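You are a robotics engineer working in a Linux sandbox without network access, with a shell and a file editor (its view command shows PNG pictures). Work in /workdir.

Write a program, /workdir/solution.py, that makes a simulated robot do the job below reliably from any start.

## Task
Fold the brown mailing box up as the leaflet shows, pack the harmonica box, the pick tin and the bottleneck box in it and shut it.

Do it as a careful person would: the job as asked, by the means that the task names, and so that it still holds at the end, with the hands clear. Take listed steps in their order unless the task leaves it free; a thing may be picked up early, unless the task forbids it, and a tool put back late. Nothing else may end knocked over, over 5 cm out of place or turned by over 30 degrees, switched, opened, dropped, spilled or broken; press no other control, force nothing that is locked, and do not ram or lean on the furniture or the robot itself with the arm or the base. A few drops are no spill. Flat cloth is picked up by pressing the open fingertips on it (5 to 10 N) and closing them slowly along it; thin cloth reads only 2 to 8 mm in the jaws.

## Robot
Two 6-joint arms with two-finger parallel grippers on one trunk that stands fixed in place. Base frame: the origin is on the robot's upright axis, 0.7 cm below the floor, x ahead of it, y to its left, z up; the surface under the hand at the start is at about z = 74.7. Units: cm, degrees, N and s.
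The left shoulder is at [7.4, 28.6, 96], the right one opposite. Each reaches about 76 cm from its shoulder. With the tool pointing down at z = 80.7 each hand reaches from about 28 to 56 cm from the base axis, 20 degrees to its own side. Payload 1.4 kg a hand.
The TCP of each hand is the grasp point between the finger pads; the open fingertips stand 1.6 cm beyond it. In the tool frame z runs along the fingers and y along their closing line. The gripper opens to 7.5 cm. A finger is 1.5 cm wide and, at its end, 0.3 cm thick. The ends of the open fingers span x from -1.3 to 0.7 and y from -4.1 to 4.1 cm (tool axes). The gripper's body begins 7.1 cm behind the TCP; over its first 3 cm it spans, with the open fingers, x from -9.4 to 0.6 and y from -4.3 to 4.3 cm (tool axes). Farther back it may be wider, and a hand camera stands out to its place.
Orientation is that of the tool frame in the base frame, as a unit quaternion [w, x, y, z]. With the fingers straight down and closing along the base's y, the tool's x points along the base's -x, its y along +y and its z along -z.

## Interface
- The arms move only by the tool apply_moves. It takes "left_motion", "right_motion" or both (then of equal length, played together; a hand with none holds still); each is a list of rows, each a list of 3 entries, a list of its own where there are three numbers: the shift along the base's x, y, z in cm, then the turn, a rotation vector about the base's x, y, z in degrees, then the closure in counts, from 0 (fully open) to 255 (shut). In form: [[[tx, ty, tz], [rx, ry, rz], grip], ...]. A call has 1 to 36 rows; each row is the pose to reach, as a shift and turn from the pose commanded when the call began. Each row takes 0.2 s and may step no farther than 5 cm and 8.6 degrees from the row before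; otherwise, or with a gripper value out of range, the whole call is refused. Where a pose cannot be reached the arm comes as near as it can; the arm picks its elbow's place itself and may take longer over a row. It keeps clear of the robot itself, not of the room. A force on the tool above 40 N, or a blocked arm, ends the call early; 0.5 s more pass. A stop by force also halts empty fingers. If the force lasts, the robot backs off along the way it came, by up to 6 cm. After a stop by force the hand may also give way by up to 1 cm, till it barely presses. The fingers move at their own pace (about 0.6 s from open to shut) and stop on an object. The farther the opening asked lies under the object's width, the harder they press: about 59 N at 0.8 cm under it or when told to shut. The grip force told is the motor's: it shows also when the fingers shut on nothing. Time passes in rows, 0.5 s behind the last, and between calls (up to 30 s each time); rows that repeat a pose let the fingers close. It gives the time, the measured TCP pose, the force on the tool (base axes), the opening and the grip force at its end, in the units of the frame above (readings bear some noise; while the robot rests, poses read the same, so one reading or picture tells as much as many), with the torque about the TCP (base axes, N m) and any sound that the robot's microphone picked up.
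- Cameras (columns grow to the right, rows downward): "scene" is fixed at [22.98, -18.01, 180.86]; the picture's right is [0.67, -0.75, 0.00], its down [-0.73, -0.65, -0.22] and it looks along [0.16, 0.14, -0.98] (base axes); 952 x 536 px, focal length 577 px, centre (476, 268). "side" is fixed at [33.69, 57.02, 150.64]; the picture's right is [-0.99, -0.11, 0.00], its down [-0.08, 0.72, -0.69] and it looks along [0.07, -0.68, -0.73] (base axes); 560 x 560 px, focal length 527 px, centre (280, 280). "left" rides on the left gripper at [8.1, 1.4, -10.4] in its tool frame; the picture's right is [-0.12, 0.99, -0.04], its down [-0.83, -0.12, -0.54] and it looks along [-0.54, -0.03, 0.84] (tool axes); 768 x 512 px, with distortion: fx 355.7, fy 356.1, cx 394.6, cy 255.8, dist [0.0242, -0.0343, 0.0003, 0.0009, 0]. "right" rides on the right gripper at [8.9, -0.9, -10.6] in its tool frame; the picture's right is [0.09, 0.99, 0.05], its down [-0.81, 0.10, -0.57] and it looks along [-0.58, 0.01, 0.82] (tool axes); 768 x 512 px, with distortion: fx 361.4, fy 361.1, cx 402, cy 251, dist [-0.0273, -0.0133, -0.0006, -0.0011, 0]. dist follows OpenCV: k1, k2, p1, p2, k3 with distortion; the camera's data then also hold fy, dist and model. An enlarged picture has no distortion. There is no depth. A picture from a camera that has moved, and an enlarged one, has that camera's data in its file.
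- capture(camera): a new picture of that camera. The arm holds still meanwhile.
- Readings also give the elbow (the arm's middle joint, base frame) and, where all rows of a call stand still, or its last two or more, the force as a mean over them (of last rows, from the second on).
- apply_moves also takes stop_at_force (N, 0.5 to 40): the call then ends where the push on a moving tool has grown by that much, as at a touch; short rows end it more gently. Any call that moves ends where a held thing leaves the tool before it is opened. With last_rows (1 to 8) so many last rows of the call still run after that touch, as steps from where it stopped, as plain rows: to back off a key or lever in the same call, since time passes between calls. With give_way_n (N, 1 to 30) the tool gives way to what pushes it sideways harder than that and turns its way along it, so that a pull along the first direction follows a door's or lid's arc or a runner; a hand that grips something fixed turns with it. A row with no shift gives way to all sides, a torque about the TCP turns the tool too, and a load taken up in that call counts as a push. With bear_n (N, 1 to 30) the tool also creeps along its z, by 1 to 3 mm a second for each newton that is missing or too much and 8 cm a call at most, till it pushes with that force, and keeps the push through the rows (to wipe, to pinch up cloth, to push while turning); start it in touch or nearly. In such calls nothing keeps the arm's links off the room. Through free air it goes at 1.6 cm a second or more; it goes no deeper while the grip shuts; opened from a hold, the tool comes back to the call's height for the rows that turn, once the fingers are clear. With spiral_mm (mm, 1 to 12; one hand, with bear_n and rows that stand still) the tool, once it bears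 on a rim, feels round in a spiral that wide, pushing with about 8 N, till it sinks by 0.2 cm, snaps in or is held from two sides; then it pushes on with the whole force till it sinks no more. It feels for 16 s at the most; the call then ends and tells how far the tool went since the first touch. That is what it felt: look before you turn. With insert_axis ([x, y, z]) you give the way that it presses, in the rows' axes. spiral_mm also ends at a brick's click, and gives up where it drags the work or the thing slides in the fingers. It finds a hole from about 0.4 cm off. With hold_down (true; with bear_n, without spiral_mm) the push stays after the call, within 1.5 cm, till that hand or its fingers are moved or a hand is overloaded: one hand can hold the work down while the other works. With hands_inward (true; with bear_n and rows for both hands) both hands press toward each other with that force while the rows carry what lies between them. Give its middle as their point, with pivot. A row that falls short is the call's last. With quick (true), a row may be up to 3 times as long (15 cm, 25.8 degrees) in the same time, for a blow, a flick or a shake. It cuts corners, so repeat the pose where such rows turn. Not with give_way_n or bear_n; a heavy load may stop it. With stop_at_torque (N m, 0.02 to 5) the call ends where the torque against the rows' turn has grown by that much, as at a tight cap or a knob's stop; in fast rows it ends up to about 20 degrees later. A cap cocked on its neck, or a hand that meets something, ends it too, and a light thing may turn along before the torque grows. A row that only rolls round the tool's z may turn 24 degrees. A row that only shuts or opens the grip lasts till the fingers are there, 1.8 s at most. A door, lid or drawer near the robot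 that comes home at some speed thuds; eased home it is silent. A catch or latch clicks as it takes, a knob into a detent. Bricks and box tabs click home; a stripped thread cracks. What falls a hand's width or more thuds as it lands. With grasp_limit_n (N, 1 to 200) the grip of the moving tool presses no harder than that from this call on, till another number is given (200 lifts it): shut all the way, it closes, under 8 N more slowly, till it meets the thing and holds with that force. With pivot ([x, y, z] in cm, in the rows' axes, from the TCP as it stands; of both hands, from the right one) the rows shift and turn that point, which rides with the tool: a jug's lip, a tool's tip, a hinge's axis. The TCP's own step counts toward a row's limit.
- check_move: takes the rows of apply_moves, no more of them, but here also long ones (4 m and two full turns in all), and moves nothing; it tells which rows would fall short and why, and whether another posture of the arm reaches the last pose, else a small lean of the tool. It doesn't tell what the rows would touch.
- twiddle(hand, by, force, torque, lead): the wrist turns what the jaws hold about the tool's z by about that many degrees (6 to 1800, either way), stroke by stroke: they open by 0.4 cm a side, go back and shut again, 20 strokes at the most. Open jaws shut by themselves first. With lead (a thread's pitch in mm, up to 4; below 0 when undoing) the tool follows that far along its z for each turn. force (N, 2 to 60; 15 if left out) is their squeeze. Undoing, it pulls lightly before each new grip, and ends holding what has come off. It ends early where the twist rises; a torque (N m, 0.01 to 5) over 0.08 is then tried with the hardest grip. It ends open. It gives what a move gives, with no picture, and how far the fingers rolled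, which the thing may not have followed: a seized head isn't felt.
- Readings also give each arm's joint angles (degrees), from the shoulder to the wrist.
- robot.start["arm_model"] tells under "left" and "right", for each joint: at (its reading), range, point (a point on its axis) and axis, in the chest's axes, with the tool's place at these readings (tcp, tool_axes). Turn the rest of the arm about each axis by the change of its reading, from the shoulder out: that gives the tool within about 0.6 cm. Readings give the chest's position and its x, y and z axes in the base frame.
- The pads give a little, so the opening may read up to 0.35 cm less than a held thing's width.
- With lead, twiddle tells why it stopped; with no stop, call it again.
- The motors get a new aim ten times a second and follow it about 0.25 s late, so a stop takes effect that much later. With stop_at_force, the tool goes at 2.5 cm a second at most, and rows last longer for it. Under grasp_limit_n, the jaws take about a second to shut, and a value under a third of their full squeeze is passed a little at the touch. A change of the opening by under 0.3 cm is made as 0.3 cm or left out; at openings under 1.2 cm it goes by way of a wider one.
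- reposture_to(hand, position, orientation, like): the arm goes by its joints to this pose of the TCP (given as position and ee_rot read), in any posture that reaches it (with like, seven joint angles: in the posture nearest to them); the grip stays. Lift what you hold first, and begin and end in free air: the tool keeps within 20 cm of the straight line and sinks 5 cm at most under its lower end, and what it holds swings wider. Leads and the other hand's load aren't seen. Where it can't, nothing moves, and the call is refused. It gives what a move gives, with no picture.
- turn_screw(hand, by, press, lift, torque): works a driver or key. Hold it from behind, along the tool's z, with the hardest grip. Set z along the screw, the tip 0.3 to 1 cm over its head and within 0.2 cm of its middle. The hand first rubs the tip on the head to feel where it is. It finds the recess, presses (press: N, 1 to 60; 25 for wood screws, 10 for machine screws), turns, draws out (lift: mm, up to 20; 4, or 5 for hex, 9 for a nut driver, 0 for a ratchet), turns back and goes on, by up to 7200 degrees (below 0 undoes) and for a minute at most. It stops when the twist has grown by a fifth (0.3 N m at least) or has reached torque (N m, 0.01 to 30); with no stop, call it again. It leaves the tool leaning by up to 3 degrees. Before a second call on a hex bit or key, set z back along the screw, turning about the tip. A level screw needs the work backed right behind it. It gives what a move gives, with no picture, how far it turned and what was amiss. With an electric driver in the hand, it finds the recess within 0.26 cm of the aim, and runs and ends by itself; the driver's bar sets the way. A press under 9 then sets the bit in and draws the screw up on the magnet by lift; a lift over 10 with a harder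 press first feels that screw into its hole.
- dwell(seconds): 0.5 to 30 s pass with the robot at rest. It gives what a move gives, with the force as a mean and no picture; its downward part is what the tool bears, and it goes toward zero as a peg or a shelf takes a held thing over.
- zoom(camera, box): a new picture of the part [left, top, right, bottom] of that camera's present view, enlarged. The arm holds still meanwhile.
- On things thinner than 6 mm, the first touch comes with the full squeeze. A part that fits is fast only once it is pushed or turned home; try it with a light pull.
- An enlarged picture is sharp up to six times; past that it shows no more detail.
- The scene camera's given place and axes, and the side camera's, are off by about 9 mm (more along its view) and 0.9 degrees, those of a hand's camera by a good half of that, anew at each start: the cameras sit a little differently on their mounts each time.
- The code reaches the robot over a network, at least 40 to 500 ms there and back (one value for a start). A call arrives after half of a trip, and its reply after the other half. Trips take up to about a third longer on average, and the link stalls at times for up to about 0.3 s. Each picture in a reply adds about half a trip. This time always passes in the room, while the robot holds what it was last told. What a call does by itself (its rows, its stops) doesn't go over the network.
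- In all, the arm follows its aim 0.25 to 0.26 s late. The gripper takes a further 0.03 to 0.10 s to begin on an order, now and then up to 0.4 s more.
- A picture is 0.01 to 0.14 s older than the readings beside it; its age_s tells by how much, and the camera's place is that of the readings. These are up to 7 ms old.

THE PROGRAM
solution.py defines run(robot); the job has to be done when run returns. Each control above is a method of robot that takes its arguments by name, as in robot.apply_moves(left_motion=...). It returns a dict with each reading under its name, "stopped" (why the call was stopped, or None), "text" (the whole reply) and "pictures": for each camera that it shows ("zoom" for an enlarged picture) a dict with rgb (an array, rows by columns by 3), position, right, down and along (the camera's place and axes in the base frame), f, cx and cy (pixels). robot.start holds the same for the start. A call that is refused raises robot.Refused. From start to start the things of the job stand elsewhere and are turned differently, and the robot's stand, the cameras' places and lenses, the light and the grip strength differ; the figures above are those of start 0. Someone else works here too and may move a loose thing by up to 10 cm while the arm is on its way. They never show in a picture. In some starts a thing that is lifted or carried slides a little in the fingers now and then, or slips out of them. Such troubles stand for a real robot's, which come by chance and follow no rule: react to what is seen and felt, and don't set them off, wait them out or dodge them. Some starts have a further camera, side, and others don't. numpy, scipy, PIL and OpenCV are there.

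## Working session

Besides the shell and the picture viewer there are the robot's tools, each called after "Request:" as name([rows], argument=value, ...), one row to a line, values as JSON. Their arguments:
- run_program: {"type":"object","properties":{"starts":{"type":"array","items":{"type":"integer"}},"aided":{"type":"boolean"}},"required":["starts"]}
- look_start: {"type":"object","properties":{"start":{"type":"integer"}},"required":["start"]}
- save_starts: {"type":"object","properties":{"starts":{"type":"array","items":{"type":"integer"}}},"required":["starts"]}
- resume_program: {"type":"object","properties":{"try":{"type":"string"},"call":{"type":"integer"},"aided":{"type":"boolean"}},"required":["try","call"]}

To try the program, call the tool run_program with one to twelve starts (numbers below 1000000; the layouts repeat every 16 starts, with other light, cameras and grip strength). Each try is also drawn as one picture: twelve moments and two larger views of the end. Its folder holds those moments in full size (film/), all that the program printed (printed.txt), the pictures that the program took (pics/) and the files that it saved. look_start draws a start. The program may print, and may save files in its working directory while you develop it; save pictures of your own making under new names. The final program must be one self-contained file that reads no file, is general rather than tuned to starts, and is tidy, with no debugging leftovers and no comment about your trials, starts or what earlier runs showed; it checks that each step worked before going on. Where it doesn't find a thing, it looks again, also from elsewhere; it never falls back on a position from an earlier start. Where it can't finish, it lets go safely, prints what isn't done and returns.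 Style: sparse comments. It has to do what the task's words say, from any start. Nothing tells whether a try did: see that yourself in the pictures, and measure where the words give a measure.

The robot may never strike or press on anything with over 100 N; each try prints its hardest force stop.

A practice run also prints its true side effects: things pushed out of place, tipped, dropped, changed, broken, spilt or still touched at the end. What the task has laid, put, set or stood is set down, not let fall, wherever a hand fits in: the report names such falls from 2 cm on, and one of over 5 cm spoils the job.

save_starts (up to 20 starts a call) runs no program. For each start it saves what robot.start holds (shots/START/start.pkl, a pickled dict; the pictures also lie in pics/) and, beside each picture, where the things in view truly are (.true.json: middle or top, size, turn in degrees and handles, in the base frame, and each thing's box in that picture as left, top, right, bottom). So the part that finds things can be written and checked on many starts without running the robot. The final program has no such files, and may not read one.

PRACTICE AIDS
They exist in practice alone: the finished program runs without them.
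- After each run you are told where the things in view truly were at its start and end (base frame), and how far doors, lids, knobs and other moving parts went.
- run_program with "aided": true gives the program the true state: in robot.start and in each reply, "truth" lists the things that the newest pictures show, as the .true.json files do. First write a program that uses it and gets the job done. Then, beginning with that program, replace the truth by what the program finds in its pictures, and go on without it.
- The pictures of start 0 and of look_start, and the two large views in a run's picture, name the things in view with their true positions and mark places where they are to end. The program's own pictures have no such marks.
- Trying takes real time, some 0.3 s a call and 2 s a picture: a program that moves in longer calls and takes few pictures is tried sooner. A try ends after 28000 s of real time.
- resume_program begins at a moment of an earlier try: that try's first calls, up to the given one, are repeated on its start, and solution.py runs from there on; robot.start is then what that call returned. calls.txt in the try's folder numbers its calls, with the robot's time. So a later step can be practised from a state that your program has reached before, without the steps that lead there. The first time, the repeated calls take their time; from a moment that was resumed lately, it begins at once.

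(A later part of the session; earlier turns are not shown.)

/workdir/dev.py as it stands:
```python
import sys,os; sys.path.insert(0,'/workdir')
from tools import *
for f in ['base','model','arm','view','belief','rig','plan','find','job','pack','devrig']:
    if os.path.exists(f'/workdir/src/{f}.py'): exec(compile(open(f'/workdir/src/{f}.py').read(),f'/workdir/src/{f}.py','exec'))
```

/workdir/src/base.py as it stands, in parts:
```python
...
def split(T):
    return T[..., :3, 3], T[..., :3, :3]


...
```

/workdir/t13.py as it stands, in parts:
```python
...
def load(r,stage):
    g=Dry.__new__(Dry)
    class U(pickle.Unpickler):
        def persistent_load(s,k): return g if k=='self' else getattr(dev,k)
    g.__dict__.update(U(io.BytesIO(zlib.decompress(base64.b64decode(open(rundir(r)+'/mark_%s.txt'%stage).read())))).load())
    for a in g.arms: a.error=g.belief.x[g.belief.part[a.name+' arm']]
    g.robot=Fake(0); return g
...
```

```bash
cd /workdir && cat > tmp/film.py <<'E'
import sys,glob
from PIL import Image
d=sys.argv[1]; fs=sorted(glob.glob(f'/workdir/runs/{d}/film/*.png'))
idx=[int(a) for a in sys.argv[2:]] or range(len(fs))
ims=[Image.open(fs[i]).convert('RGB') for i in idx]
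w,h=ims[0].size; print(w,h)
c=3 if len(ims)>4 else 2
s=min(1,1560/(c*w)); w,h=int(w*s),int(h*s)
o=Image.new('RGB',(c*w,((len(ims)+c-1)//c)*h))
for k,i in enumerate(ims): o.paste(i.resize((w,h)),((k%c)*w,(k//c)*h))
o.save('/workdir/tmp/v.png')
E
python3 tmp/film.py 095_start89 0 2 3 4 5 11; ls runs/095_start89 | grep -v "pkl$"; cat src/devrig.py | head -140
```

```text
640 400
calls.txt
film
film.png
log.txt
long.txt
mark_fold_back.txt
mark_fold_ears.txt
mark_fold_front.txt
mark_fold_sides.txt
mark_fold_wings.txt
mark_pack_all.txt
mark_shut_lid.txt
mark_survey.txt
pics
printed.txt
solution.py
v0004.jpg
v0008.jpg
v0012.jpg
v0014.jpg
v0019.jpg
v0023.jpg
v0025.jpg
v0027.jpg
v0028.jpg
v0029.jpg
v0030.jpg
v0033.jpg
v0040.jpg
v0041.jpg
v0043.jpg
v0053.jpg
v0054.jpg
v0056.jpg
v0065.jpg
v0066.jpg
v0068.jpg
v0075.jpg
v0076.jpg
v0078.jpg
v0086.jpg
v0087.jpg
v0089.jpg
v0100.jpg
v0101.jpg
v0104.jpg
v0114.jpg
v0115.jpg
v0118.jpg
v0129.jpg
v0130.jpg
v0132.jpg
v0141.jpg
v0142.jpg
v0146.jpg
v0157.jpg
v0158.jpg
v0162.jpg
v0170.jpg
v0171.jpg
v0173.jpg
v0184.jpg
v0185.jpg
v0190.jpg
v0199.jpg
v0200.jpg
v0202.jpg
v0235.jpg
v0236.jpg
v0241.jpg
v0249.jpg
v0250.jpg
v0252.jpg
v0259.jpg
v0260.jpg
v0264.jpg
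v0265.jpg
v0267.jpg
v0268.jpg
v0270.jpg
v0271.jpg
v0273.jpg
v0274.jpg
v0276.jpg
v0283.jpg
v0284.jpg
v0286.jpg
v0300.jpg
v0301.jpg
v0304.jpg
v0311.jpg
v0312.jpg
v0314.jpg
v0324.jpg
v0325.jpg
v0327.jpg
v0336.jpg
v0337.jpg
v0340.jpg
v0341.jpg
v0343.jpg
v0344.jpg
v0346.jpg
v0347.jpg
v0349.jpg
v0357.jpg
v0358.jpg
v0360.jpg
v0369.jpg
v0370.jpg
v0373.jpg
v0374.jpg
v0378.jpg
v0379.jpg
v0381.jpg
v0382.jpg
v0384.jpg
v0393.jpg
v0394.jpg
v0397.jpg
v0398.jpg
v0401.jpg
v0402.jpg
v0405.jpg
v0406.jpg
v0407.jpg
v0410.jpg
v0411.jpg
v0418.jpg
v0419.jpg
v0426.jpg
v0427.jpg
v0428.jpg
v0429.jpg
v0431.jpg
v0432.jpg
v0439.jpg
v0440.jpg
v0447.jpg
v0448.jpg
v0449.jpg
v0450.jpg
v0452.jpg
v0453.jpg
v0461.jpg
v0462.jpg
v0468.jpg
v0469.jpg
v0470.jpg
v0471.jpg
v0475.jpg
v0476.jpg
v0500.jpg
v0501.jpg


import pickle, time, base64, zlib
np.set_printoptions(suppress=True, precision=2, linewidth=220)
TR={'left side':'side-','right side':'side+','left front ear':'front ear-','right front ear':'front ear+','left back ear':'back ear-','right back ear':'back ear+','front wall':'front','wall top':'top','inner wall':'inner','back wall':'back','lid':'lid','left lid wing':'wing-','right lid wing':'wing+','lid flap':'flap'}
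AB={'side-':'S-','side+':'S+','front ear-':'FE-','front ear+':'FE+','back ear-':'BE-','back ear+':'BE+','front':'F','top':'T','inner':'I','back':'B','lid':'L','wing-':'W-','wing+':'W+','flap':'FL'}
def truebox(T):
    b=T['base']; B=Box(x=b['centre'][0],y=b['centre'][1],z=(b['centre'][2]+sum(b['foot_top_z']))/3-0.15,yaw=b['yaw'])
    for k,v in TR.items():
        if k in T: B[v]=T[k]['now']
    if b['tilt']>6 and B['back']>6:
        t=B['tip']=b['tilt']; B['x'],B['y'],_=B.at(0,-9.15*(1-cosd(t)),0); B['z']-=9.15*sind(t)
    return B
def draw(view,box,col=(0,255,0),im=None,r=20):
    if im is None: im=view.rgb[:,:,::-1].copy()
    k,P,*_=box.edges(view.p); UV=view.project(P)
    for kk,uv,ok in zip(k,UV,view.shows(UV)):
        if ok: cv2.circle(im,(int(uv[0]*16),int(uv[1]*16)),r,col if not EDGE_CREASE[kk] else (255,128,0),-1,cv2.LINE_AA,4)
    return im
SAVED=STAGE=UNTIL=None; NOSIDE=False; VERBOSE=()
STAGES=['survey','fold_sides','fold_ears','fold_front','fold_back','fold_wings','pack_all','shut_lid']
import io,traceback
Plain=Job
LAST=[0,0]; _weigh=Belief.weigh
def weigh(b,views,guesses,*a):
    LAST[:]=_weigh(b,views,guesses,*a),guesses; return LAST[0]
Belief.weigh=weigh
class Job(Plain):
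    verbose=False
    def __init__(self, robot):
        self.truth={}; self.n=0; self.shots=[]; self.t=0; self.tag=''; self.fresh=set(); self.chosen=''
        self.robot=robot
        if not SAVED: super().__init__(robot)
        else:
            class U(pickle.Unpickler):
                def persistent_load(s,k): return self if k=='self' else globals()[k]
            self.__dict__.update(min((U(io.BytesIO(zlib.decompress(base64.b64decode(s)))).load() for s in SAVED),key=lambda d:sum(norm((a.reading@pose(-TIP))[:3,3]-robot.start[a.name+'_position']) for a in d['arms'])+abs(d['t']-robot.start['t'])))
            for a in self.arms: a.error=self.belief.x[self.belief.part[a.name+' arm']]
        if NOSIDE is True or NOSIDE==2 and not SAVED and round(self.fixed['scene'].p0[0]*100)%2: self.fixed.pop('side',None)
        self.log('cameras',*self.fixed)
        self.note(robot.start)
    def mark(self,name):
        self.call('dwell',seconds=0.5)
        for v in self.fixed.values(): v.rgb=v.tones=v.free=None
        class P(pickle.Pickler):
            def persistent_id(s,o): return 'self' if o is self else o.__name__ if isinstance(o,type) and globals().get(o.__name__) is o and o.__module__==__name__ else None
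        f=io.BytesIO(); P(f).dump({k:v for k,v in self.__dict__.items() if k not in('robot','shots','views','reply')})
        open('mark_%s.txt'%name,'w').write(base64.b64encode(zlib.compress(f.getvalue())).decode())
        self.log('MARK',name,self.n,'t=%.0f'%self.t)
    def log(self,*a):
        with open('log.txt','a') as f: print(*a,file=f)
    def note(self,r):
        self.t=r.get('t',self.t); self.reply=r
        for t in r.get('truth') or []:
            k=t['name'].replace('brown mailing box','').strip() or 'base'; self.truth[k]=t; self.fresh.add(TR.get(k,k))
    def call(self,control,**kw):
        self.n+=1
        if control=='apply_moves': self.fresh=set()
        r=super().call(control,**kw); self.note(r)
        if control not in('zoom','capture','check_move'):
            extra=[l for l in r['text'].split('\n') if not re.match(r'(None|stops so|t:|left_|right_|chest|left joints|right joints)',l)]
            if extra: self.log('   !! [%d]'%self.n,self.tag,re.sub(r'\(the readings.*|out of reach, app.*?can:','',' / '.join(extra)))
        return r
    def play(self,arm,rows,options,*a):
        ok=super().play(arm,rows,options,*a); r=self.reply
        with open('moves.pkl','ab') as f: pickle.dump(dict(n=self.n,ok=ok,side=arm.side,sent=arm.sent,rows=rows,read=arm.reading,F=r[arm.name+'_contact_force'],Fm=arm.force,M=r[arm.name+'_moment'],tag=self.tag,w=arm.opening),f)
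        with open('long.txt','a') as f: print(self.state(),file=f)
        if self.tag.split(' ')[0] in VERBOSE and not self.__dict__.get('travelling'): self.snap()
        return ok
    def travel(self,*a,**k):
        self.travelling=True
        try: super().travel(*a,**k)
        finally: self.travelling=False
    def view(self,camera,*a):
        v=super().view(camera,*a); v.n,v.cam=self.n,camera; self.__dict__.setdefault('views',[]).append(v); del self.views[:-6]
        return v
    def keep(self,view,im=None):
        cv2.imwrite('v%04d.jpg'%view.n,view.rgb[:,:,::-1] if im is None else im,[1,85])
        self.shots.append(dict(n=view.n,cam=view.cam,tag=self.tag))
        pickle.dump(self.shots,open('shots.pkl','wb'))
    def packview(self,v):
        return dict(view={a:b for a,b in v.__dict__.items() if a not in('rgb','tones','free')},rgb=cv2.imencode('.jpg',v.rgb,[1,97,cv2.IMWRITE_JPEG_SAMPLING_FACTOR,0x111111])[1],free=cv2.imencode('.png',v.free)[1])
    def look(self,cameras,*a,**k):
        before=(self.belief.x.copy(),self.belief.C.copy())
        ok=super().look(cameras,*a,**k); vs=self.views[-len(cameras):]; s,guesses=LAST
        for v in vs: self.keep(v,draw(v,self.box))
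        pickle.dump(dict(views=[self.packview(v) for v in vs],before=before,truth=self.truth,fresh=self.fresh,a=[guesses],tag=self.tag,s=s),open('f%04d.pkl'%self.n,'wb'))
        if s<0.55 and len(cameras)>1 or s<0.55 and 'scene' in cameras: self.log('   [%d] %s %s %.2f'%(self.n,self.tag,'+'.join(c[:2] for c in cameras),s))
        return ok
    def spot(self,item,near,cameras):
        ok=super().spot(item,near,cameras); vs=self.views[-len(cameras):]; t=self.truth.get(item.name)
        for v in vs:
            im=v.rgb[:,:,::-1].copy()
            if ok: cv2.polylines(im,[cv2.convexHull(np.int32(v.project(moved(item.T,item.corners))))],True,(0,255,0),1)
            self.keep(v,im)
        pickle.dump(dict(views=[self.packview(v) for v in vs],near=near,item=item.name,truth=self.truth,x=self.belief.x),open('i%04d.pkl'%self.n,'wb'))
        self.log('   [%d] spot %s %s'%(self.n,item.name[:4],'+'.join(c[:2] for c in cameras)),'LOST' if not ok else item.place.round(1),*([] if not(ok and t) else ['err',(item.place-V(*t['centre'][:2],t['foot_top_z'][0])).round(1),'' if item.round else '%+.0f'%wrap(atand(item.T[1,0],item.T[0,0])-t['yaw'],180),'TILT%d'%t['tilt'] if t['tilt']>3 else '']))
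        return ok
    def snap(self,size=44,at=(0,3,3)):
        self.keep(self.view('side' if 'side' in self.fixed else 'scene',min((a.tip for a in self.arms if not a.holding and not (a.push==HOLD).all()),key=lambda p:norm(p-self.box.at(0,5,0))),30))
    def review(self,*a,**k):
        r=super().review(*a,**k); self.log(self.state(True)); return r
    def set_hands(self,o):
        if o.score<0.5: self.log('   set %s %.2f'%(self.tag,o.score),o.arm and o.arm.name)
        return super().set_hands(o)
    def recover(self):
        self.log('   MISHAP',self.tag,sys.exc_info()[1]); super().recover(); self.log(self.state(True))
    def state(self,review=False):
        b=self.box; f=lambda v,d:'['+' '.join('%.*f'%(d,x) for x in v)+']'
        T=truebox(self.truth) if 'base' in self.truth else b; key='was%d'%review
        was=self.__dict__.get(key,Box()); self.__dict__[key]=dict(T)
        d=[wrap(b[k]-T[k]) for k in STATE[:4]]; s=''
        if max(abs(wrap(T[k]-was[k])) for k in STATE)>1: s+='box %.1f %.1f %.0f '%(T['x'],T['y'],T['yaw'])+('tilt%d '%self.truth['base']['tilt'] if 'base' in self.truth and self.truth['base']['tilt'] else '')
        if (np.abs(d)>[.5,.5,.35,2]).any(): s+='ERR(%+.1f %+.1f %+.1f %+.0f) '%tuple(d)
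        wrong=lambda k: review and k in self.fresh and abs(b[k]-T[k])>5 and k not in('top','inner')
        s+=' '.join('%s=%.0f%s'%(AB[k],T[k],'(%.0f)'%b[k] if wrong(k) else '') for k in AB if abs(T[k]-was[k])>1.5 or wrong(k))
        if not review: s+=''.join(' | %s%s F%s w%.1f'%(a.name[0].upper(),f((inv(b.T)@a.pose)[:3,3],1),f(a.force@b.T[:3,:3],0),a.opening) for a in self.arms if a.tip[2]<b['z']+20 and not (a.push==HOLD).all())
        return '[%d] %s: %s'%(self.n,self.tag,s)
import sys
def tagged(name):
    def f(self,*a,**k):
        if name in STAGES and not (STAGES.index(STAGE) if STAGE else -1)<STAGES.index(name)<=(STAGES.index(UNTIL) if UNTIL else 9): return
        old=self.tag; self.tag=' '.join([name]+[AB.get(v,v) if isinstance(v,str) else v.name[:4] if isinstance(v,Item) else '%.0f,%.0f,%.0f'%(v['x'],v['y'],v['yaw']) for v in (a[0][-1:] if name=='carry' else a[:1]) if isinstance(v,(str,Item,Box))])
        try: r=getattr(Plain,name)(self,*a,**k)
        except Exception as e:
            if name in STAGES: self.log('TROUBLE',self.tag,repr(e),*([] if isinstance(e,Trouble) else traceback.format_exc().split('\n')[-7:-2]))
            raise
        if name in STAGES: self.mark(name)
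        self.tag=old; return r
    setattr(Job,name,f)
for _n in STAGES+'break_crease stand_up overbend carry fold_ear lift_front roll_front lift_back raise_back lay_lid shut pack draw press_front tuck change_hold'.split(): tagged(_n)
def why(g,st,box=None):
    box=box or g.box
    for arm in [a for a in g.arms if not a.holding and st.only in (None,a)]:
        P=box.T@st.poses; E=arm.ease(P)
        R=np.array([room(hand_at(arm,st.poses[:,i],s.opening),box.but(s.angles),s.floor,st.held) for i,s in enumerate(st.stages[:1]+st.stages)]).T+0.5
        C=np.array([g.clear_of_things(hand_at(arm,P[:,i],s.opening),st.held) for i,s in enumerate(st.stages[:1]+st.stages)]).T/1.5
        i=np.argmax(np.min([E,R,C],0).min(1))
        g.log('  why',arm.name,'x%.0f t%.0f'%(st.grips[i][0,3],atand(st.grips[i][0,2],st.grips[i][2,2])),'ease',E[i].round(1),'room',R[i].round(1),'things',C[i].round(1),'q',Posture(arm.side,P[i,np.argmin(E[i])]).q.round())
```

View /workdir/tmp/v.png

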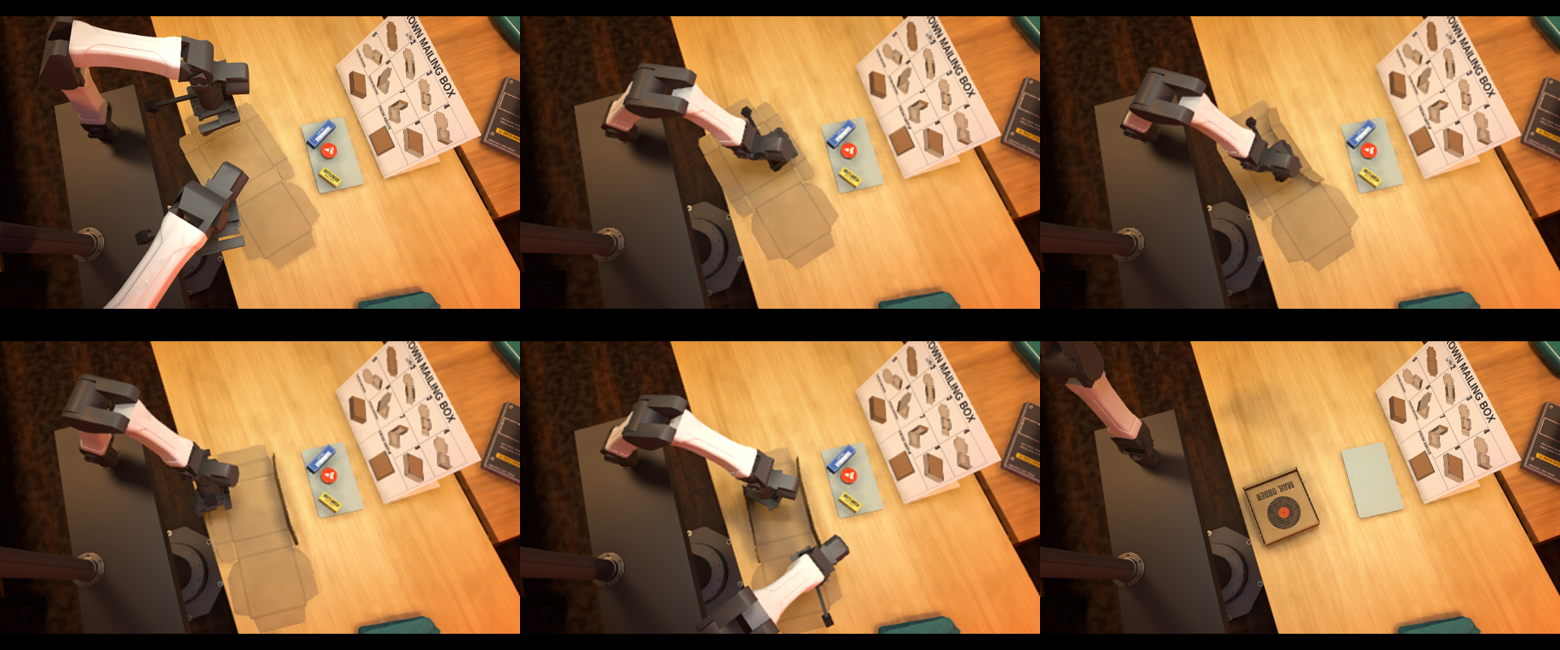

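```bash
cd /workdir && cat > t20.py <<'E'
from u import *
for d in sorted(glob.glob('/workdir/runs/'+sys.argv[1]+'*')):
    last={}; out=[]
    for g in sorted(glob.glob(d+'/f0*.pkl')):
        T=pickle.load(open(g,'rb'))
        for k,t in T['truth'].items():
            if k in('base','harmonica box','pick tin','bottleneck box') or 'now' in t: continue
            c=np.array(t.get('centre') or t.get('top') or [0,0,0],float)
            if k in last and norm(c-last[k])>0.4: out.append('%s %s %s %s->%s'%(g[-8:-4],T['tag'],k,last[k],c))
            if k not in last or norm(c-last[k])>0.4: last[k]=c
    print(d.split('/')[-1],out[:6] or '-', list(last) if '89' in d[-2:] else '')
E
./py t20.py 095
```

```text
095_start80 ['0040 break_crease S- inside [34.8  9.3 75. ]->[34.4  9.4 75. ]', '0050 break_crease S- inside [34.4  9.4 75. ]->[33.9  9.5 75. ]', '0077 overbend S- inside [33.9  9.5 75. ]->[33.6  9.8 75. ]', '0099 stand_up S+ inside [33.6  9.8 75. ]->[34.  9. 75.]', '0150 carry 41,6,166 inside [34.  9. 75.]->[39.8  6.  75. ]', '0176 carry 34,3,176 inside [39.8  6.  75. ]->[34.1  3.1 75. ]'] 
095_start82 ['0047 break_crease S- inside [33.  20.4 74.9]->[32.  19.8 74.9]', '0057 break_crease S- inside [32.  19.8 74.9]->[31.6 19.6 74.9]', '0072 stand_up S- inside [31.6 19.6 74.9]->[31.2 19.4 74.9]', '0086 overbend S- inside [31.2 19.4 74.9]->[30.8 19.2 74.9]', '0097 carry 40,4,-183 inside [30.8 19.2 74.9]->[40.9  4.4 74.9]', '0109 break_crease S+ inside [40.9  4.4 74.9]->[41.5  4.3 74.9]'] 
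095_start83 ['0020 survey folded teal t-shirt [ 53.8 -47.1  76.2]->[ 53.6 -46.3  74.2]', '0064 break_crease S- inside [27.4 21.1 73.6]->[26.7 20.9 73.6]', '0086 break_crease S- inside [26.7 20.9 73.6]->[25.8 20.7 73.6]', '0111 carry 29,12,-180 inside [25.8 20.7 73.6]->[29.6 12.3 73.6]', '0135 carry 33,18,-200 inside [29.6 12.3 73.6]->[33.4 18.1 73.6]', '0159 stand_up S+ inside [33.4 18.1 73.6]->[33.5 16.8 73.6]'] 
095_start85 ['0057 break_crease S- inside [45.8 26.5 73.5]->[46.6 27.1 73.5]', '0082 stand_up S- inside [46.6 27.1 73.5]->[47.1 27.  73.5]', '0122 stand_up S+ inside [47.1 27.  73.5]->[47.5 26.5 73.5]', '0148 carry 38,-2,-10 inside [47.5 26.5 73.5]->[38.1 -0.4 73.5]', '0233 lift_front inside [38.1 -0.4 73.5]->[38.8 -0.6 73.5]', '0244 carry 38,4,-11 inside [38.8 -0.6 73.5]->[38.9  5.  73.5]'] 
095_start86 ['0041 break_crease S+ inside [41.4 10.8 75.1]->[41.9 10.4 75.1]', '0065 stand_up S+ inside [41.9 10.4 75.1]->[42.5 10.5 75.1]', '0087 break_crease S- inside [42.5 10.5 75.1]->[42.1 10.8 75.1]', '0100 stand_up S- inside [42.1 10.8 75.1]->[43.  12.5 75.1]', '0112 overbend S- inside [43.  12.5 75.1]->[42.4 12.8 75.1]', '0140 carry 39,5,177 inside [42.4 12.8 75.1]->[38.8  4.  75.1]'] 
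095_start87 ['0050 break_crease S- inside [36.7 19.2 73.9]->[36.2 19.2 73.9]', '0076 overbend S- inside [36.2 19.2 73.9]->[35.1 19.5 73.9]', '0085 carry 41,5,181 inside [35.1 19.5 73.9]->[41.2  5.  73.9]', '0178 carry 37,5,181 inside [41.2  5.  73.9]->[37.5  4.7 73.9]', '0251 lift_back inside [37.5  4.7 73.9]->[38.1  2.5 74.1]', '0256 lift_back inside [38.1  2.5 74.1]->[38.9  0.4 74.4]'] 
095_start89 ['0041 break_crease S- inside [39.7 15.  75.2]->[38.9 14.5 75.2]', '0066 overbend S- inside [38.9 14.5 75.2]->[38.4 14.2 75.2]', '0076 carry 43,6,-185 inside [38.4 14.2 75.2]->[42.7  5.4 75.2]', '0101 stand_up S+ inside [42.7  5.4 75.2]->[43.6  4.1 75.2]', '0171 carry 38,4,-184 inside [43.6  4.1 75.2]->[38.2  4.  75.2]', '0265 lay_lid inside [38.2  4.  75.2]->[38.1  0.7 81.8]'] ['inside', 'teal band t-shirt', 'order board', 'folded teal t-shirt', 'box leaflet']
095_start91 ['0052 break_crease S- inside [25.  19.1 74.5]->[24.6 19.  74.5]', '0073 carry 37,4,-180 inside [24.6 19.  74.5]->[36.4  4.5 74.6]', '0096 carry 40,8,-189 inside [36.4  4.5 74.6]->[39.9  7.1 74.6]', '0106 break_crease S+ inside [39.9  7.1 74.6]->[40.3  6.9 74.6]', '0118 stand_up S+ inside [40.3  6.9 74.6]->[40.7  6.  74.6]', '0190 carry 39,3,-189 inside [40.7  6.  74.6]->[38.6  3.1 74.6]'] 
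095_start92 ['0062 stand_up S- inside [48.3  5.7 73.3]->[49.6  4.2 73.3]', '0072 carry 42,-5,-0 inside [49.6  4.2 73.3]->[42.3 -4.1 73.3]', '0098 break_crease S+ inside [42.3 -4.1 73.3]->[41.7 -4.  73.3]', '0113 stand_up S+ inside [41.7 -4.  73.3]->[41.7 -2.5 73.3]', '0168 carry 40,-2,-1 inside [41.7 -2.5 73.3]->[39.6 -2.6 73.3]', '0274 lay_lid inside [39.6 -2.6 73.3]->[39.6  0.4 79.9]'] 
095_start93 ['0052 break_crease S+ inside [41.2 10.8 75. ]->[41.6 10.7 75. ]', '0067 stand_up S+ inside [41.6 10.7 75. ]->[42.3 11.8 75. ]', '0089 carry 41,6,178 inside [42.3 11.8 75. ]->[40.5  6.  75. ]', '0101 break_crease S- inside [40.5  6.  75. ]->[39.8  5.8 75. ]', '0126 stand_up S- inside [39.8  5.8 75. ]->[39.4  5.4 75. ]', '0153 fold_ear FE+ inside [39.4  5.4 75. ]->[38.9  5.4 75. ]'] 
095_start94 ['0055 stand_up S- inside [40.9 11.9 74.2]->[40.8 12.4 74.2]', '0088 break_crease S+ inside [40.8 12.4 74.2]->[41.1 12.1 74.2]', '0142 carry 41,6,175 inside [41.1 12.1 74.2]->[41.7  6.  74.2]', '0185 carry 39,3,175 inside [41.7  6.  74.2]->[39.7  2.9 74.2]', '0276 carry 39,6,185 inside [39.7  2.9 74.2]->[40.   5.4 74.3]', '0291 lay_lid inside [40.   5.4 74.3]->[40.3  2.3 80.8]'] 
095_start95 ['0042 break_crease S- inside [28.7  8.2 74.4]->[27.9  8.  74.4]', '0065 stand_up S- inside [27.9  8.  74.4]->[27.3  7.9 74.4]', '0087 carry 35,5,158 inside [27.3  7.9 74.4]->[35.2  4.6 74.4]', '0110 stand_up S+ inside [35.2  4.6 74.4]->[35.8  3.8 74.4]', '0162 carry 34,-1,188 inside [35.8  3.8 74.4]->[33.6 -1.8 74.4]', '0250 carry 37,5,167 inside [33.6 -1.8 74.4]->[37.5  3.8 74.4]'] 
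```

```bash
cd /workdir && sed -i "s/if k in('base',/if k in('base','inside',/" t20.py && ./py t20.py 095 | cut -c1-400; ./py t20.py 093 | cut -c1-300; cat > t21.py <<'E'
from u import *
d='/workdir/runs/095_start89'
for g in sorted(glob.glob(d+'/f0*.pkl'))[::12]:
    T=pickle.load(open(g,'rb'))
    print(g[-8:-4],{k:(t.get('centre'),t.get('yaw')) for k,t in T['truth'].items() if 'teal' in k})
E
./py t21.py
```

```text
095_start80 ['0432 pack harm folded teal t-shirt [ 51.8 -64.   75.7]->[ 52.1 -64.8  77.6]', '0473 pack bott folded teal t-shirt [ 52.1 -64.8  77.6]->[ 51.8 -64.   75.7]'] 
095_start82 ['0558 shut folded teal t-shirt [ 65.7 -44.4  75.6]->[ 66.  -45.2  77.6]'] 
095_start83 ['0020 survey folded teal t-shirt [ 53.8 -47.1  76.2]->[ 53.6 -46.3  74.2]'] 
095_start85 ['0501 pack pick folded teal t-shirt [ 73.  -37.6  74.1]->[ 73.  -38.5  76.1]'] 
095_start86 - 
095_start87 ['0517 shut folded teal t-shirt [ 58.1 -47.5  74.5]->[ 58.6 -48.2  76.5]'] 
095_start89 ['0419 pack harm teal band t-shirt [ 43.2 -45.3  78.1]->[ 43.3 -44.8  77.6]'] ['teal band t-shirt', 'order board', 'folded teal t-shirt', 'box leaflet']
095_start91 - 
095_start92 - 
095_start93 - 
095_start94 - 
095_start95 - 
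093_start64 - 
093_start65 - 
093_start66 - 
093_start67 ['0019 survey folded teal t-shirt [ 53.8 -47.1  76.2]->[ 53.6 -46.3  74.2]'] 
093_start68 ['0020 survey folded teal t-shirt [ 54.7 -59.4  76.4]->[ 53.8 -59.3  74.4]'] 
093_start70 - 
093_start72 - 
093_start73 ['0259 roll_front teal band t-shirt [ 43.2 -45.3  78.1]->[ 43.2 -47.9  78.1]'] 
093_start74 - 
093_start75 ['0157 carry 39,5,-189 folded teal t-shirt [ 56.  -41.3  75.2]->[ 56.8 -41.1  77.2]', '0202 fold_ear BE- folded teal t-shirt [ 56.8 -41.1  77.2]->[ 56.  -41.3  75.2]'] 
093_start77 ['0575 carry 37,-1,169 folded teal t-shirt [ 70.8 -54.9  75.7]->[ 71.5 -55.3  77.7]', '0599 pack pick folded teal t-shirt [ 71.5 -55.3  77.7]->[ 70.8 -54.9  75.7]'] 
093_start78 - 
0004 {'teal band t-shirt': ([43.2, -45.3, 78.1], None)}
0056 {'teal band t-shirt': ([43.2, -45.3, 78.1], None)}
0132 {'teal band t-shirt': ([43.2, -45.3, 78.1], None)}
0241 {'teal band t-shirt': ([43.2, -45.3, 78.1], None), 'folded teal t-shirt': ([69.1, -46.4, 75.9], None)}
0304 {'teal band t-shirt': ([43.2, -45.3, 78.1], None), 'folded teal t-shirt': ([69.1, -46.4, 75.9], None)}
0370 {'teal band t-shirt': ([43.2, -45.3, 78.1], None), 'folded teal t-shirt': ([69.1, -46.4, 75.9], None)}
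0462 {'teal band t-shirt': ([43.3, -44.8, 77.6], None), 'folded teal t-shirt': ([69.1, -46.4, 75.9], None)}
```

```bash
cd /workdir && ./ll 095_start92 495 590 150 | cut -c1-150
```

```text
[495]  | L[-0.1 7.5 13.2] F[0 0 2] w5.6 | R[0.1 -8.6 4.9] F[0 -0 1] w2.4
[496] L=49 | L[0.4 6.8 7.4] F[0 -0 2] w7.4 | R[0.1 -8.6 4.9] F[-1 1 1] w2.4
[497]  | L[0.4 6.8 7.4] F[-1 1 3] w7.4 | R[-0.3 -15.1 6.5] F[1 1 -2] w0.0
[498] L=57 | L[0.3 6.2 6.7] F[-5 3 3] w7.4 | R[-0.3 -15.0 6.4] F[1 0 -1] w0.0
[499] L=60 | L[0.3 6.2 6.3] F[1 -0 3] w7.4 | R[-0.3 -15.0 6.4] F[2 1 -1] w0.0
[500] L=63 | L[0.2 6.3 5.8] F[0 -1 2] w7.4 | R[-0.3 -15.0 6.4] F[1 1 -2] w0.0
[501]  | L[0.2 6.3 5.8] F[1 -1 3] w7.4 | R[-0.5 -7.2 14.1] F[1 -1 -0] w4.4
[502]  | L[0.2 6.3 5.8] F[1 0 2] w7.4 | R[0.5 -7.0 14.9] F[-3 -0 -0] w4.4
[503]  | L[0.2 6.3 5.8] F[1 0 4] w7.4 | R[-0.1 -7.2 14.0] F[1 -1 1] w4.4
[504] L=68 FL=62 | L[-0.0 6.4 5.5] F[4 -1 0] w7.4 | R[-0.1 -7.6 10.9] F[5 -0 0] w4.4
[505] B=86 L=74 FL=88 | L[-0.3 6.6 5.3] F[-1 1 2] w7.4 | R[-0.1 -5.4 10.1] F[-1 -3 1] w4.4
[506] L=80 | L[-0.3 6.8 4.9] F[-1 1 1] w7.4 | R[-0.0 -5.3 7.8] F[-4 -5 7] w4.4
[507] L=78 FL=71 | L[-0.3 6.9 4.9] F[-1 2 2] w7.4 | R[-0.1 -5.1 10.3] F[-1 -5 0] w4.4
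[508] L=87 FL=50 | L[-0.3 7.1 4.8] F[-1 2 1] w7.4 | R[-0.0 -5.5 6.9] F[-5 -7 5] w4.4
[509] L=90 FL=12 | L[-0.3 7.1 4.8] F[-1 1 1] w7.4 | R[0.1 -5.8 6.0] F[-2 -1 8] w4.4
[511] box 39.8 -5.9 0 B=86 L=75 FL=30 | L[-0.3 7.0 4.8] F[-2 1 1] w7.4 | R[0.2 -13.3 11.8] F[6 -1 -2] w4.4
[512] B=62 L=56 | L[-0.0 7.4 15.1] F[2 1 -3] w7.4 | R[0.2 -13.3 11.8] F[1 -0 -1] w4.4
[513]  | L[-0.0 7.4 15.1] F[-0 0 -1] w7.4 | R[0.2 -13.3 11.8] F[1 0 -1] w4.4
[514] B=54 | L[0.0 9.0 17.6] F[-1 -1 -3] w7.4 | R[0.2 -13.3 11.8] F[2 1 -1] w4.4
[515]  | R[0.2 -13.3 11.8] F[2 0 -1] w4.4
[516]  | R[0.0 -9.1 19.6] F[-2 -1 -3] w4.4
[520]  | L[-0.2 17.8 6.2] F[-6 1 2] w7.4 | R[0.2 -8.4 19.6] F[1 -0 -1] w4.4
[521]  | L[-0.2 17.8 6.2] F[-2 0 1] w7.4 | R[0.3 -12.1 7.2] F[5 0 -1] w0.0
[529]  | L[0.1 17.9 5.9] F[1 -1 -2] w7.4 | R[0.3 -12.1 7.2] F[1 0 2] w0.0
[530]  | L[0.1 17.8 5.9] F[-1 0 0] w7.4 | R[0.2 -9.5 4.0] F[-1 -0 1] w0.0
[531] B=83 L=63 | L[-0.3 10.5 4.5] F[-2 2 1] w7.4 | R[0.2 -9.5 4.0] F[0 -1 0] w0.0
[532] B=86 L=66 | L[-0.3 7.5 5.8] F[-0 2 -0] w7.4 | R[0.2 -9.5 4.0] F[0 -2 1] w0.0
[533]  | L[-0.3 7.5 5.8] F[-1 1 -0] w7.4 | R[-0.0 -14.9 6.4] F[2 0 -2] w0.0
[534] L=70 | L[-0.1 6.6 5.9] F[-2 2 1] w7.4 | R[0.0 -14.9 6.4] F[-0 1 -0] w0.0
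[535]  | L[-0.1 6.4 5.8] F[-6 3 2] w7.4 | R[0.0 -14.9 6.4] F[1 1 -1] w0.0
[536]  | L[-0.1 6.4 5.8] F[-1 1 0] w7.4 | R[-0.1 -7.3 14.7] F[-5 -2 -1] w4.4
[537] L=74 FL=42 | L[-0.1 6.4 5.8] F[-1 2 1] w7.4 | R[0.1 -7.6 11.3] F[1 -1 2] w4.4
[538] FL=87 | L[-0.1 6.4 5.8] F[-3 4 1] w7.4 | R[0.0 -5.5 10.2] F[-1 -5 2] w4.5
[539] L=80 FL=89 | L[-0.0 6.5 5.8] F[-2 2 1] w7.4 | R[0.1 -5.6 7.8] F[-3 -7 9] w4.4
[540]  | L[-0.0 6.5 5.7] F[-1 3 2] w7.4 | R[0.0 -4.9 10.7] F[7 -4 4] w4.4
[541] T=83 I=96 | L[-0.0 6.5 5.7] F[-2 2 1] w7.4 | R[0.1 -4.7 10.2] F[-3 -9 18] w4.4
[542]  | L[-0.0 6.5 5.7] F[-1 1 1] w7.4 | R[-0.1 -2.7 11.2] F[-3 -0 1] w4.4
[543]  | L[-0.0 6.5 5.7] F[-1 2 1] w7.4 | R[-0.0 -2.6 9.8] F[-3 -5 13] w4.4
[544] box 39.8 -11.1 -1  | L[-0.0 6.5 5.7] F[-3 1 1] w7.4 | R[-0.2 -13.1 11.7] F[1 1 -4] w4.4
[545]  | L[0.0 7.3 15.0] F[-1 -0 -2] w7.4 | R[-0.2 -13.1 11.6] F[1 0 -1] w4.4
[546]  | L[0.0 7.3 15.0] F[-0 -0 -1] w7.4 | R[-0.2 -13.1 11.6] F[0 0 -1] w4.4
[547]  | L[-0.0 8.9 17.5] F[-1 0 -2] w7.4 | R[-0.2 -13.1 11.6] F[-1 0 -0] w4.4
[548]  | R[-0.2 -13.1 11.6] F[0 0 -1] w4.4
[549]  | R[0.2 -9.0 19.9] F[5 1 -1] w4.4
[553]  | L[-0.0 14.2 5.8] F[3 -0 -1] w7.4 | R[0.2 -3.2 19.9] F[2 1 -0] w4.4
[554]  | L[0.0 14.2 5.8] F[1 -1 -0] w7.4 | R[0.0 -12.0 7.3] F[-3 0 1] w0.0
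[561]  | L[0.0 14.2 5.3] F[-0 -0 1] w7.4 | R[-0.1 -12.6 7.3] F[-0 0 1] w0.0
[562]  | L[0.1 14.4 5.3] F[0 -1 0] w7.4 | R[-0.1 -12.6 7.3] F[0 0 1] w0.0
[563]  | L[0.1 14.4 5.2] F[0 -1 0] w7.4 | R[0.1 -9.7 4.2] F[0 -1 1] w0.0
[564]  | L[0.0 9.8 3.8] F[-1 2 1] w7.4 | R[0.1 -9.7 4.2] F[0 -0 -0] w0.0
[565]  | L[-0.1 7.0 5.9] F[1 -1 -0] w7.4 | R[0.1 -9.8 4.0] F[-0 -1 0] w0.0
[566]  | L[-0.1 7.0 5.9] F[1 -2 -1] w7.4 | R[0.0 -14.9 6.5] F[2 0 -2] w0.0
[567]  | L[-0.1 6.6 6.0] F[-2 1 0] w7.4 | R[0.0 -14.9 6.5] F[1 -0 -0] w0.0
[568]  | L[-0.0 6.5 5.6] F[-2 2 1] w7.4 | R[0.0 -14.9 6.5] F[1 1 -2] w0.0
[569]  | L[0.0 6.4 5.7] F[-3 2 0] w7.4 | R[0.0 -14.9 6.5] F[0 0 -1] w0.0
[570]  | L[0.0 6.4 5.7] F[-1 -1 -1] w7.4 | R[-0.1 -7.8 12.0] F[-3 -1 0] w4.5
[571]  | L[0.0 6.4 5.7] F[-1 1 1] w7.4 | R[-0.1 -7.4 12.1] F[-0 -0 -1] w4.5
[572]  | L[0.0 6.4 5.7] F[-1 1 -1] w7.4 | R[0.1 -7.7 8.6] F[0 1 0] w4.5
[573]  | L[0.0 6.4 5.7] F[-1 1 0] w7.4 | R[-0.0 -5.8 8.5] F[-2 -4 2] w4.5
[574] L=86 FL=91 | L[0.0 6.5 5.6] F[-1 1 0] w7.4 | R[-0.1 -5.6 6.2] F[-3 -3 2] w4.4
[575] L=94 FL=86 | L[0.0 6.5 5.6] F[-1 1 0] w7.4 | R[0.0 -5.9 5.1] F[-3 -1 5] w4.4
[577]  | L[0.0 6.5 5.6] F[-0 1 0] w7.4 | R[-0.1 -12.8 12.0] F[-2 0 -2] w4.4
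[578]  | L[-0.0 7.4 15.2] F[-1 1 -1] w7.4 | R[-0.0 -12.9 11.9] F[0 -0 -2] w4.4
[579]  | L[-0.0 7.4 15.2] F[0 0 -1] w7.4 | R[-0.0 -12.9 11.9] F[0 0 -1] w4.4
[580]  | L[0.0 8.9 17.5] F[-1 0 -1] w7.4 | R[-0.0 -12.9 11.9] F[0 0 -0] w4.4
[581]  | R[-0.0 -12.9 11.9] F[1 -0 -1] w4.4
[582]  | R[0.1 -9.0 19.9] F[4 1 0] w4.4
[587] :  | R[0.3 -9.1 19.8] F[2 0 0] w4.4
[588] :  | R[0.3 -9.1 19.8] F[1 0 0] w4.4
[589] : 
```

```bash
cd /workdir && for d in runs/088_* runs/093_* runs/095_*; do echo "${d##*/} $(grep ' tuck:' $d/long.txt | head -3 | sed 's/ tuck: //; s/box [-0-9. ]*//; s/ERR([^)]*)//' | awk -F'|' '{a=$2; b=$3; if (a ~ /w7/) c=b; else c=a; printf "%s%s ;", $1, c}' | sed 's/ w4\..//g' ) n=$(grep -c ' tuck:' $d/long.txt)"; done | cut -c1-220
```

```text
088_start17 [502] L=70 FL=57  L[-0.0 -7.6 10.7] F[4 -0 2]  ;[503] B=86 L=74 FL=97  L[0.1 -5.7 10.0] F[3 -4 1]  ;[504] L=86 FL=91  L[0.2 -6.2 6.0] F[4 -5 2]  ; n=20
088_start19 [548] L=69 FL=62  R[0.1 -7.8 10.7] F[-0 -1 2] ;[549] B=85 L=74 FL=89  R[-0.1 -5.5 9.9] F[2 -2 -0] ;[550] B=87 L=86 FL=91  R[-0.2 -5.5 6.0] F[1 -2 1] ; n=5
088_start20 [512] L=70 FL=59  R[0.0 -7.5 10.6] F[0 -0 1] ;[513] B=86 L=74 FL=91  R[-0.0 -5.4 9.9] F[2 -2 0] ;[514] L=86  R[-0.2 -5.4 6.2] F[-1 -2 1] ; n=5
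088_start21 [547] L=71 FL=57  R[0.0 -7.6 10.6] F[-0 -0 2] ;[548] B=86 L=76 FL=86  R[-0.1 -5.7 9.9] F[-1 -5 2] ;[549] L=79 FL=88  R[0.0 -5.5 7.7] F[-3 -8 8] ; n=12
088_start22 [661]L=67 FL=62  L[-0.0 -7.7 11.0] F[-0 -0 2]  ;[662]B=85 L=71 FL=98  L[0.1 -5.2 10.2] F[-0 -4 2]  ;[663] B=87 L=87 FL=91  L[0.1 -5.5 6.1] F[4 -3 1]  ; n=5
088_start23 [516] L=67 FL=58  L[-0.1 -7.6 11.0] F[1 -1 2]  ;[517] B=86 L=74 FL=90  L[0.0 -5.3 10.1] F[-4 -0 1]  ;[518] L=80  L[-0.0 -5.3 7.7] F[4 -5 7]  ; n=7
088_start24  n=0
088_start25 [494] L=67 FL=62  L[0.1 -7.5 11.0] F[3 -3 2]  ;[495]B=85 L=72 FL=94  L[0.1 -5.2 10.3] F[1 -3 2]  ;[496]B=87 L=86 FL=91  L[0.2 -5.5 6.3] F[2 -3 1]  ; n=5
088_start28 [499] L=66 FL=58  R[-0.1 -7.6 11.3] F[1 0 3] ;[500] B=85 L=72 FL=97  R[-0.2 -5.2 10.2] F[1 -3 -0] ;[501]B=87 L=86 FL=91  R[-0.1 -5.6 6.1] F[-1 -3 1] ; n=5
088_start29  n=0
088_start30 [561] L=68 FL=59  L[-0.0 -7.6 10.9] F[0 1 2]  ;[562] B=85 L=72 FL=95  L[0.1 -5.3 10.0] F[4 -2 1]  ;[563] B=87 L=87 FL=91  L[0.1 -5.5 6.0] F[3 -3 1]  ; n=5
088_start31 [488] L=68 FL=60  L[-0.1 -7.7 10.8] F[1 1 2]  ;[489] B=85 L=72 FL=96  L[0.0 -5.3 10.1] F[2 -4 2]  ;[490] B=87 L=86 FL=91  L[0.0 -5.6 6.1] F[3 -4 2]  ; n=5
093_start64  n=0
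093_start65 [535] L=68 FL=58  L[-0.1 -7.8 11.1] F[-6 1 0]  ;[536] B=85 L=72 FL=96  L[0.0 -5.3 10.1] F[6 -3 0]  ;[537] B=87 L=85 FL=91  L[0.1 -5.6 6.2] F[5 -4 2]  ; n=5
093_start66 [515] B=87 L=48 FL=93  L[-0.1 -8.4 10.8] F[-1 -2 3]  ;[516] FL=132  L[-0.0 -5.5 9.6] F[-1 -2 -2]  ;[517] FL=148  L[0.4 -5.4 5.6] F[-1 -3 -0]  ; n=25
093_start67 [756] L=69 FL=63  R[0.0 -7.5 10.7] F[1 -2 3] ;[757] B=85 L=74 FL=90  R[-0.1 -5.5 10.1] F[-4 -1 0] ;[758] B=87 L=87  R[-0.2 -5.6 6.0] F[-2 -3 0] ; n=5
093_start68 [501] L=69 FL=54  R[-0.0 -7.6 11.0] F[1 0 2] ;[502] B=86 L=74 FL=91  R[-0.1 -5.5 10.0] F[-1 -4 1] ;[503] L=86  R[-0.2 -5.6 6.1] F[-3 -4 1] ; n=5
093_start70 [643]L=68 FL=59  L[0.1 -7.6 10.8] F[-0 1 2]  ;[644]B=85 L=72 FL=95  L[0.1 -5.3 10.2] F[-3 -2 0]  ;[645] B=87 L=86 FL=91  L[0.1 -5.5 6.1] F[2 -3 1]  ; n=5
093_start72 [463] L=65 FL=66  L[-0.0 -7.5 11.0] F[-1 0 2]  ;[464] B=85 L=70 FL=99  L[0.1 -5.0 10.2] F[-5 -3 1]  ;[465] B=87 L=87 FL=91  L[0.4 -5.5 5.9] F[4 -3 1]  ; n=5
093_start73  n=0
093_start74 [463]L=67 FL=59  L[0.0 -7.5 11.0] F[0 -1 2]  ;[464] B=85 L=72 FL=94  L[0.2 -5.3 10.1] F[2 -3 1]  ;[465] B=87 L=86 FL=91  L[0.2 -5.2 6.2] F[2 -2 1]  ; n=5
093_start75 [538]L=69  L[0.0 -7.6 10.9] F[0 1 2]  ;[539]B=85 L=74 FL=94  L[0.2 -5.5 10.0] F[0 -4 1]  ;[540]L=86 FL=91  L[0.1 -5.6 6.3] F[3 -5 2]  ; n=5
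093_start77 [628]L=68 FL=64  L[-0.0 -7.6 10.9] F[-1 0 3]  ;[629]B=85 L=72 FL=97  L[0.1 -5.3 10.2] F[-1 -3 1]  ;[630] B=87 L=87 FL=91  L[0.1 -5.6 6.1] F[2 -3 2]  ; n=5
093_start78 [481] L=68 FL=63  L[-0.1 -7.5 10.8] F[-0 -0 1]  ;[482] B=85 L=73 FL=93  L[0.0 -5.2 10.2] F[1 -3 3]  ;[483] B=87 L=86  L[0.1 -5.5 6.2] F[4 -3 1]  ; n=5
095_start80 [499]L=68 FL=61  L[-0.1 -7.5 10.8] F[0 -0 1]  ;[500]B=85 L=72 FL=96  L[-0.0 -5.3 10.1] F[-0 -2 2]  ;[501]B=87 L=87 FL=91  L[0.1 -5.6 6.0] F[4 -3 1]  ; n=5
095_start82 [571] L=67 FL=63  L[0.1 -7.5 10.9] F[3 -0 1]  ;[572] B=85 L=71 FL=98  L[-0.0 -5.3 10.2] F[-1 -2 2]  ;[573] B=87 L=86 FL=91  L[0.1 -5.7 6.0] F[1 -3 1]  ; n=5
095_start83 [635] L=68 FL=60  L[0.1 -7.7 10.9] F[0 0 0]  ;[636] B=85 L=73 FL=92  L[0.1 -5.4 10.2] F[1 -5 2]  ;[637] B=87 L=86  L[-0.0 -5.6 6.3] F[2 -3 1]  ; n=5
095_start85 [567]L=71  R[0.1 -7.6 10.8] F[0 -0 2] ;[568] B=86 L=76 FL=86  R[-0.0 -5.6 10.0] F[-2 -5 2] ;[569] L=87 FL=91  R[-0.1 -5.6 6.0] F[-2 -3 1] ; n=5
095_start86 [486]L=68 FL=61  L[-0.1 -7.5 10.8] F[-0 -0 2]  ;[487] B=85 L=72 FL=94  L[0.0 -5.3 10.2] F[1 -2 4]  ;[488] B=87 L=87 FL=91  L[0.1 -5.5 6.0] F[4 -3 1]  ; n=5
095_start87 [529] L=67 FL=64  L[-0.1 -7.6 10.9] F[1 -0 2]  ;[530] B=85 L=71 FL=95  L[0.0 -5.2 10.1] F[-1 -2 2]  ;[531] B=87 L=86 FL=91  L[0.2 -5.4 6.1] F[4 -2 1]  ; n=5
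095_start89 [489]L=68 FL=61  L[-0.0 -7.6 10.9] F[-1 -0 2]  ;[490]B=85 L=72 FL=94  L[0.1 -5.3 10.2] F[6 -3 1]  ;[491]B=87 L=86 FL=91  L[0.1 -5.6 6.1] F[1 -3 1]  ; n=5
095_start91 [506] L=68 FL=61  L[-0.1 -7.7 10.9] F[-0 -1 1]  ;[507]B=85 L=73 FL=93  L[-0.2 -5.4 10.2] F[-0 -3 2]  ;[508]B=87 L=86 FL=91  L[-0.1 -5.6 6.2] F[3 -3 1]  ; n=5
095_start92 [504]L=68 FL=62  R[-0.1 -7.6 10.9] F[5 -0 0] ;[505]B=86 L=74 FL=88  R[-0.1 -5.4 10.1] F[-1 -3 1] ;[506]L=80  R[-0.0 -5.3 7.8] F[-4 -5 7] ; n=20
095_start93 [566]L=69  L[-0.0 -7.7 11.0] F[-6 -1 1]  ;[567] B=86 L=76 FL=85  L[0.1 -5.4 10.1] F[-1 -4 1]  ;[568] L=85 FL=91  L[0.2 -5.4 6.2] F[2 -2 1]  ; n=5
095_start94 [490] L=68 FL=60  L[-0.1 -7.8 10.9] F[0 0 1]  ;[491] B=85 L=72 FL=94  L[-0.1 -5.2 10.1] F[-2 -3 1]  ;[492] B=87 L=87 FL=91  L[0.1 -5.4 5.8] F[-0 -2 0]  ; n=5
095_start95 [514]L=68 FL=59  L[0.0 -7.6 10.8] F[1 0 2]  ;[515]B=86 L=71 FL=96  L[0.2 -5.4 10.1] F[2 -4 2]  ;[516] L=86 FL=91  L[0.2 -5.7 6.1] F[1 -3 1]  ; n=5
```

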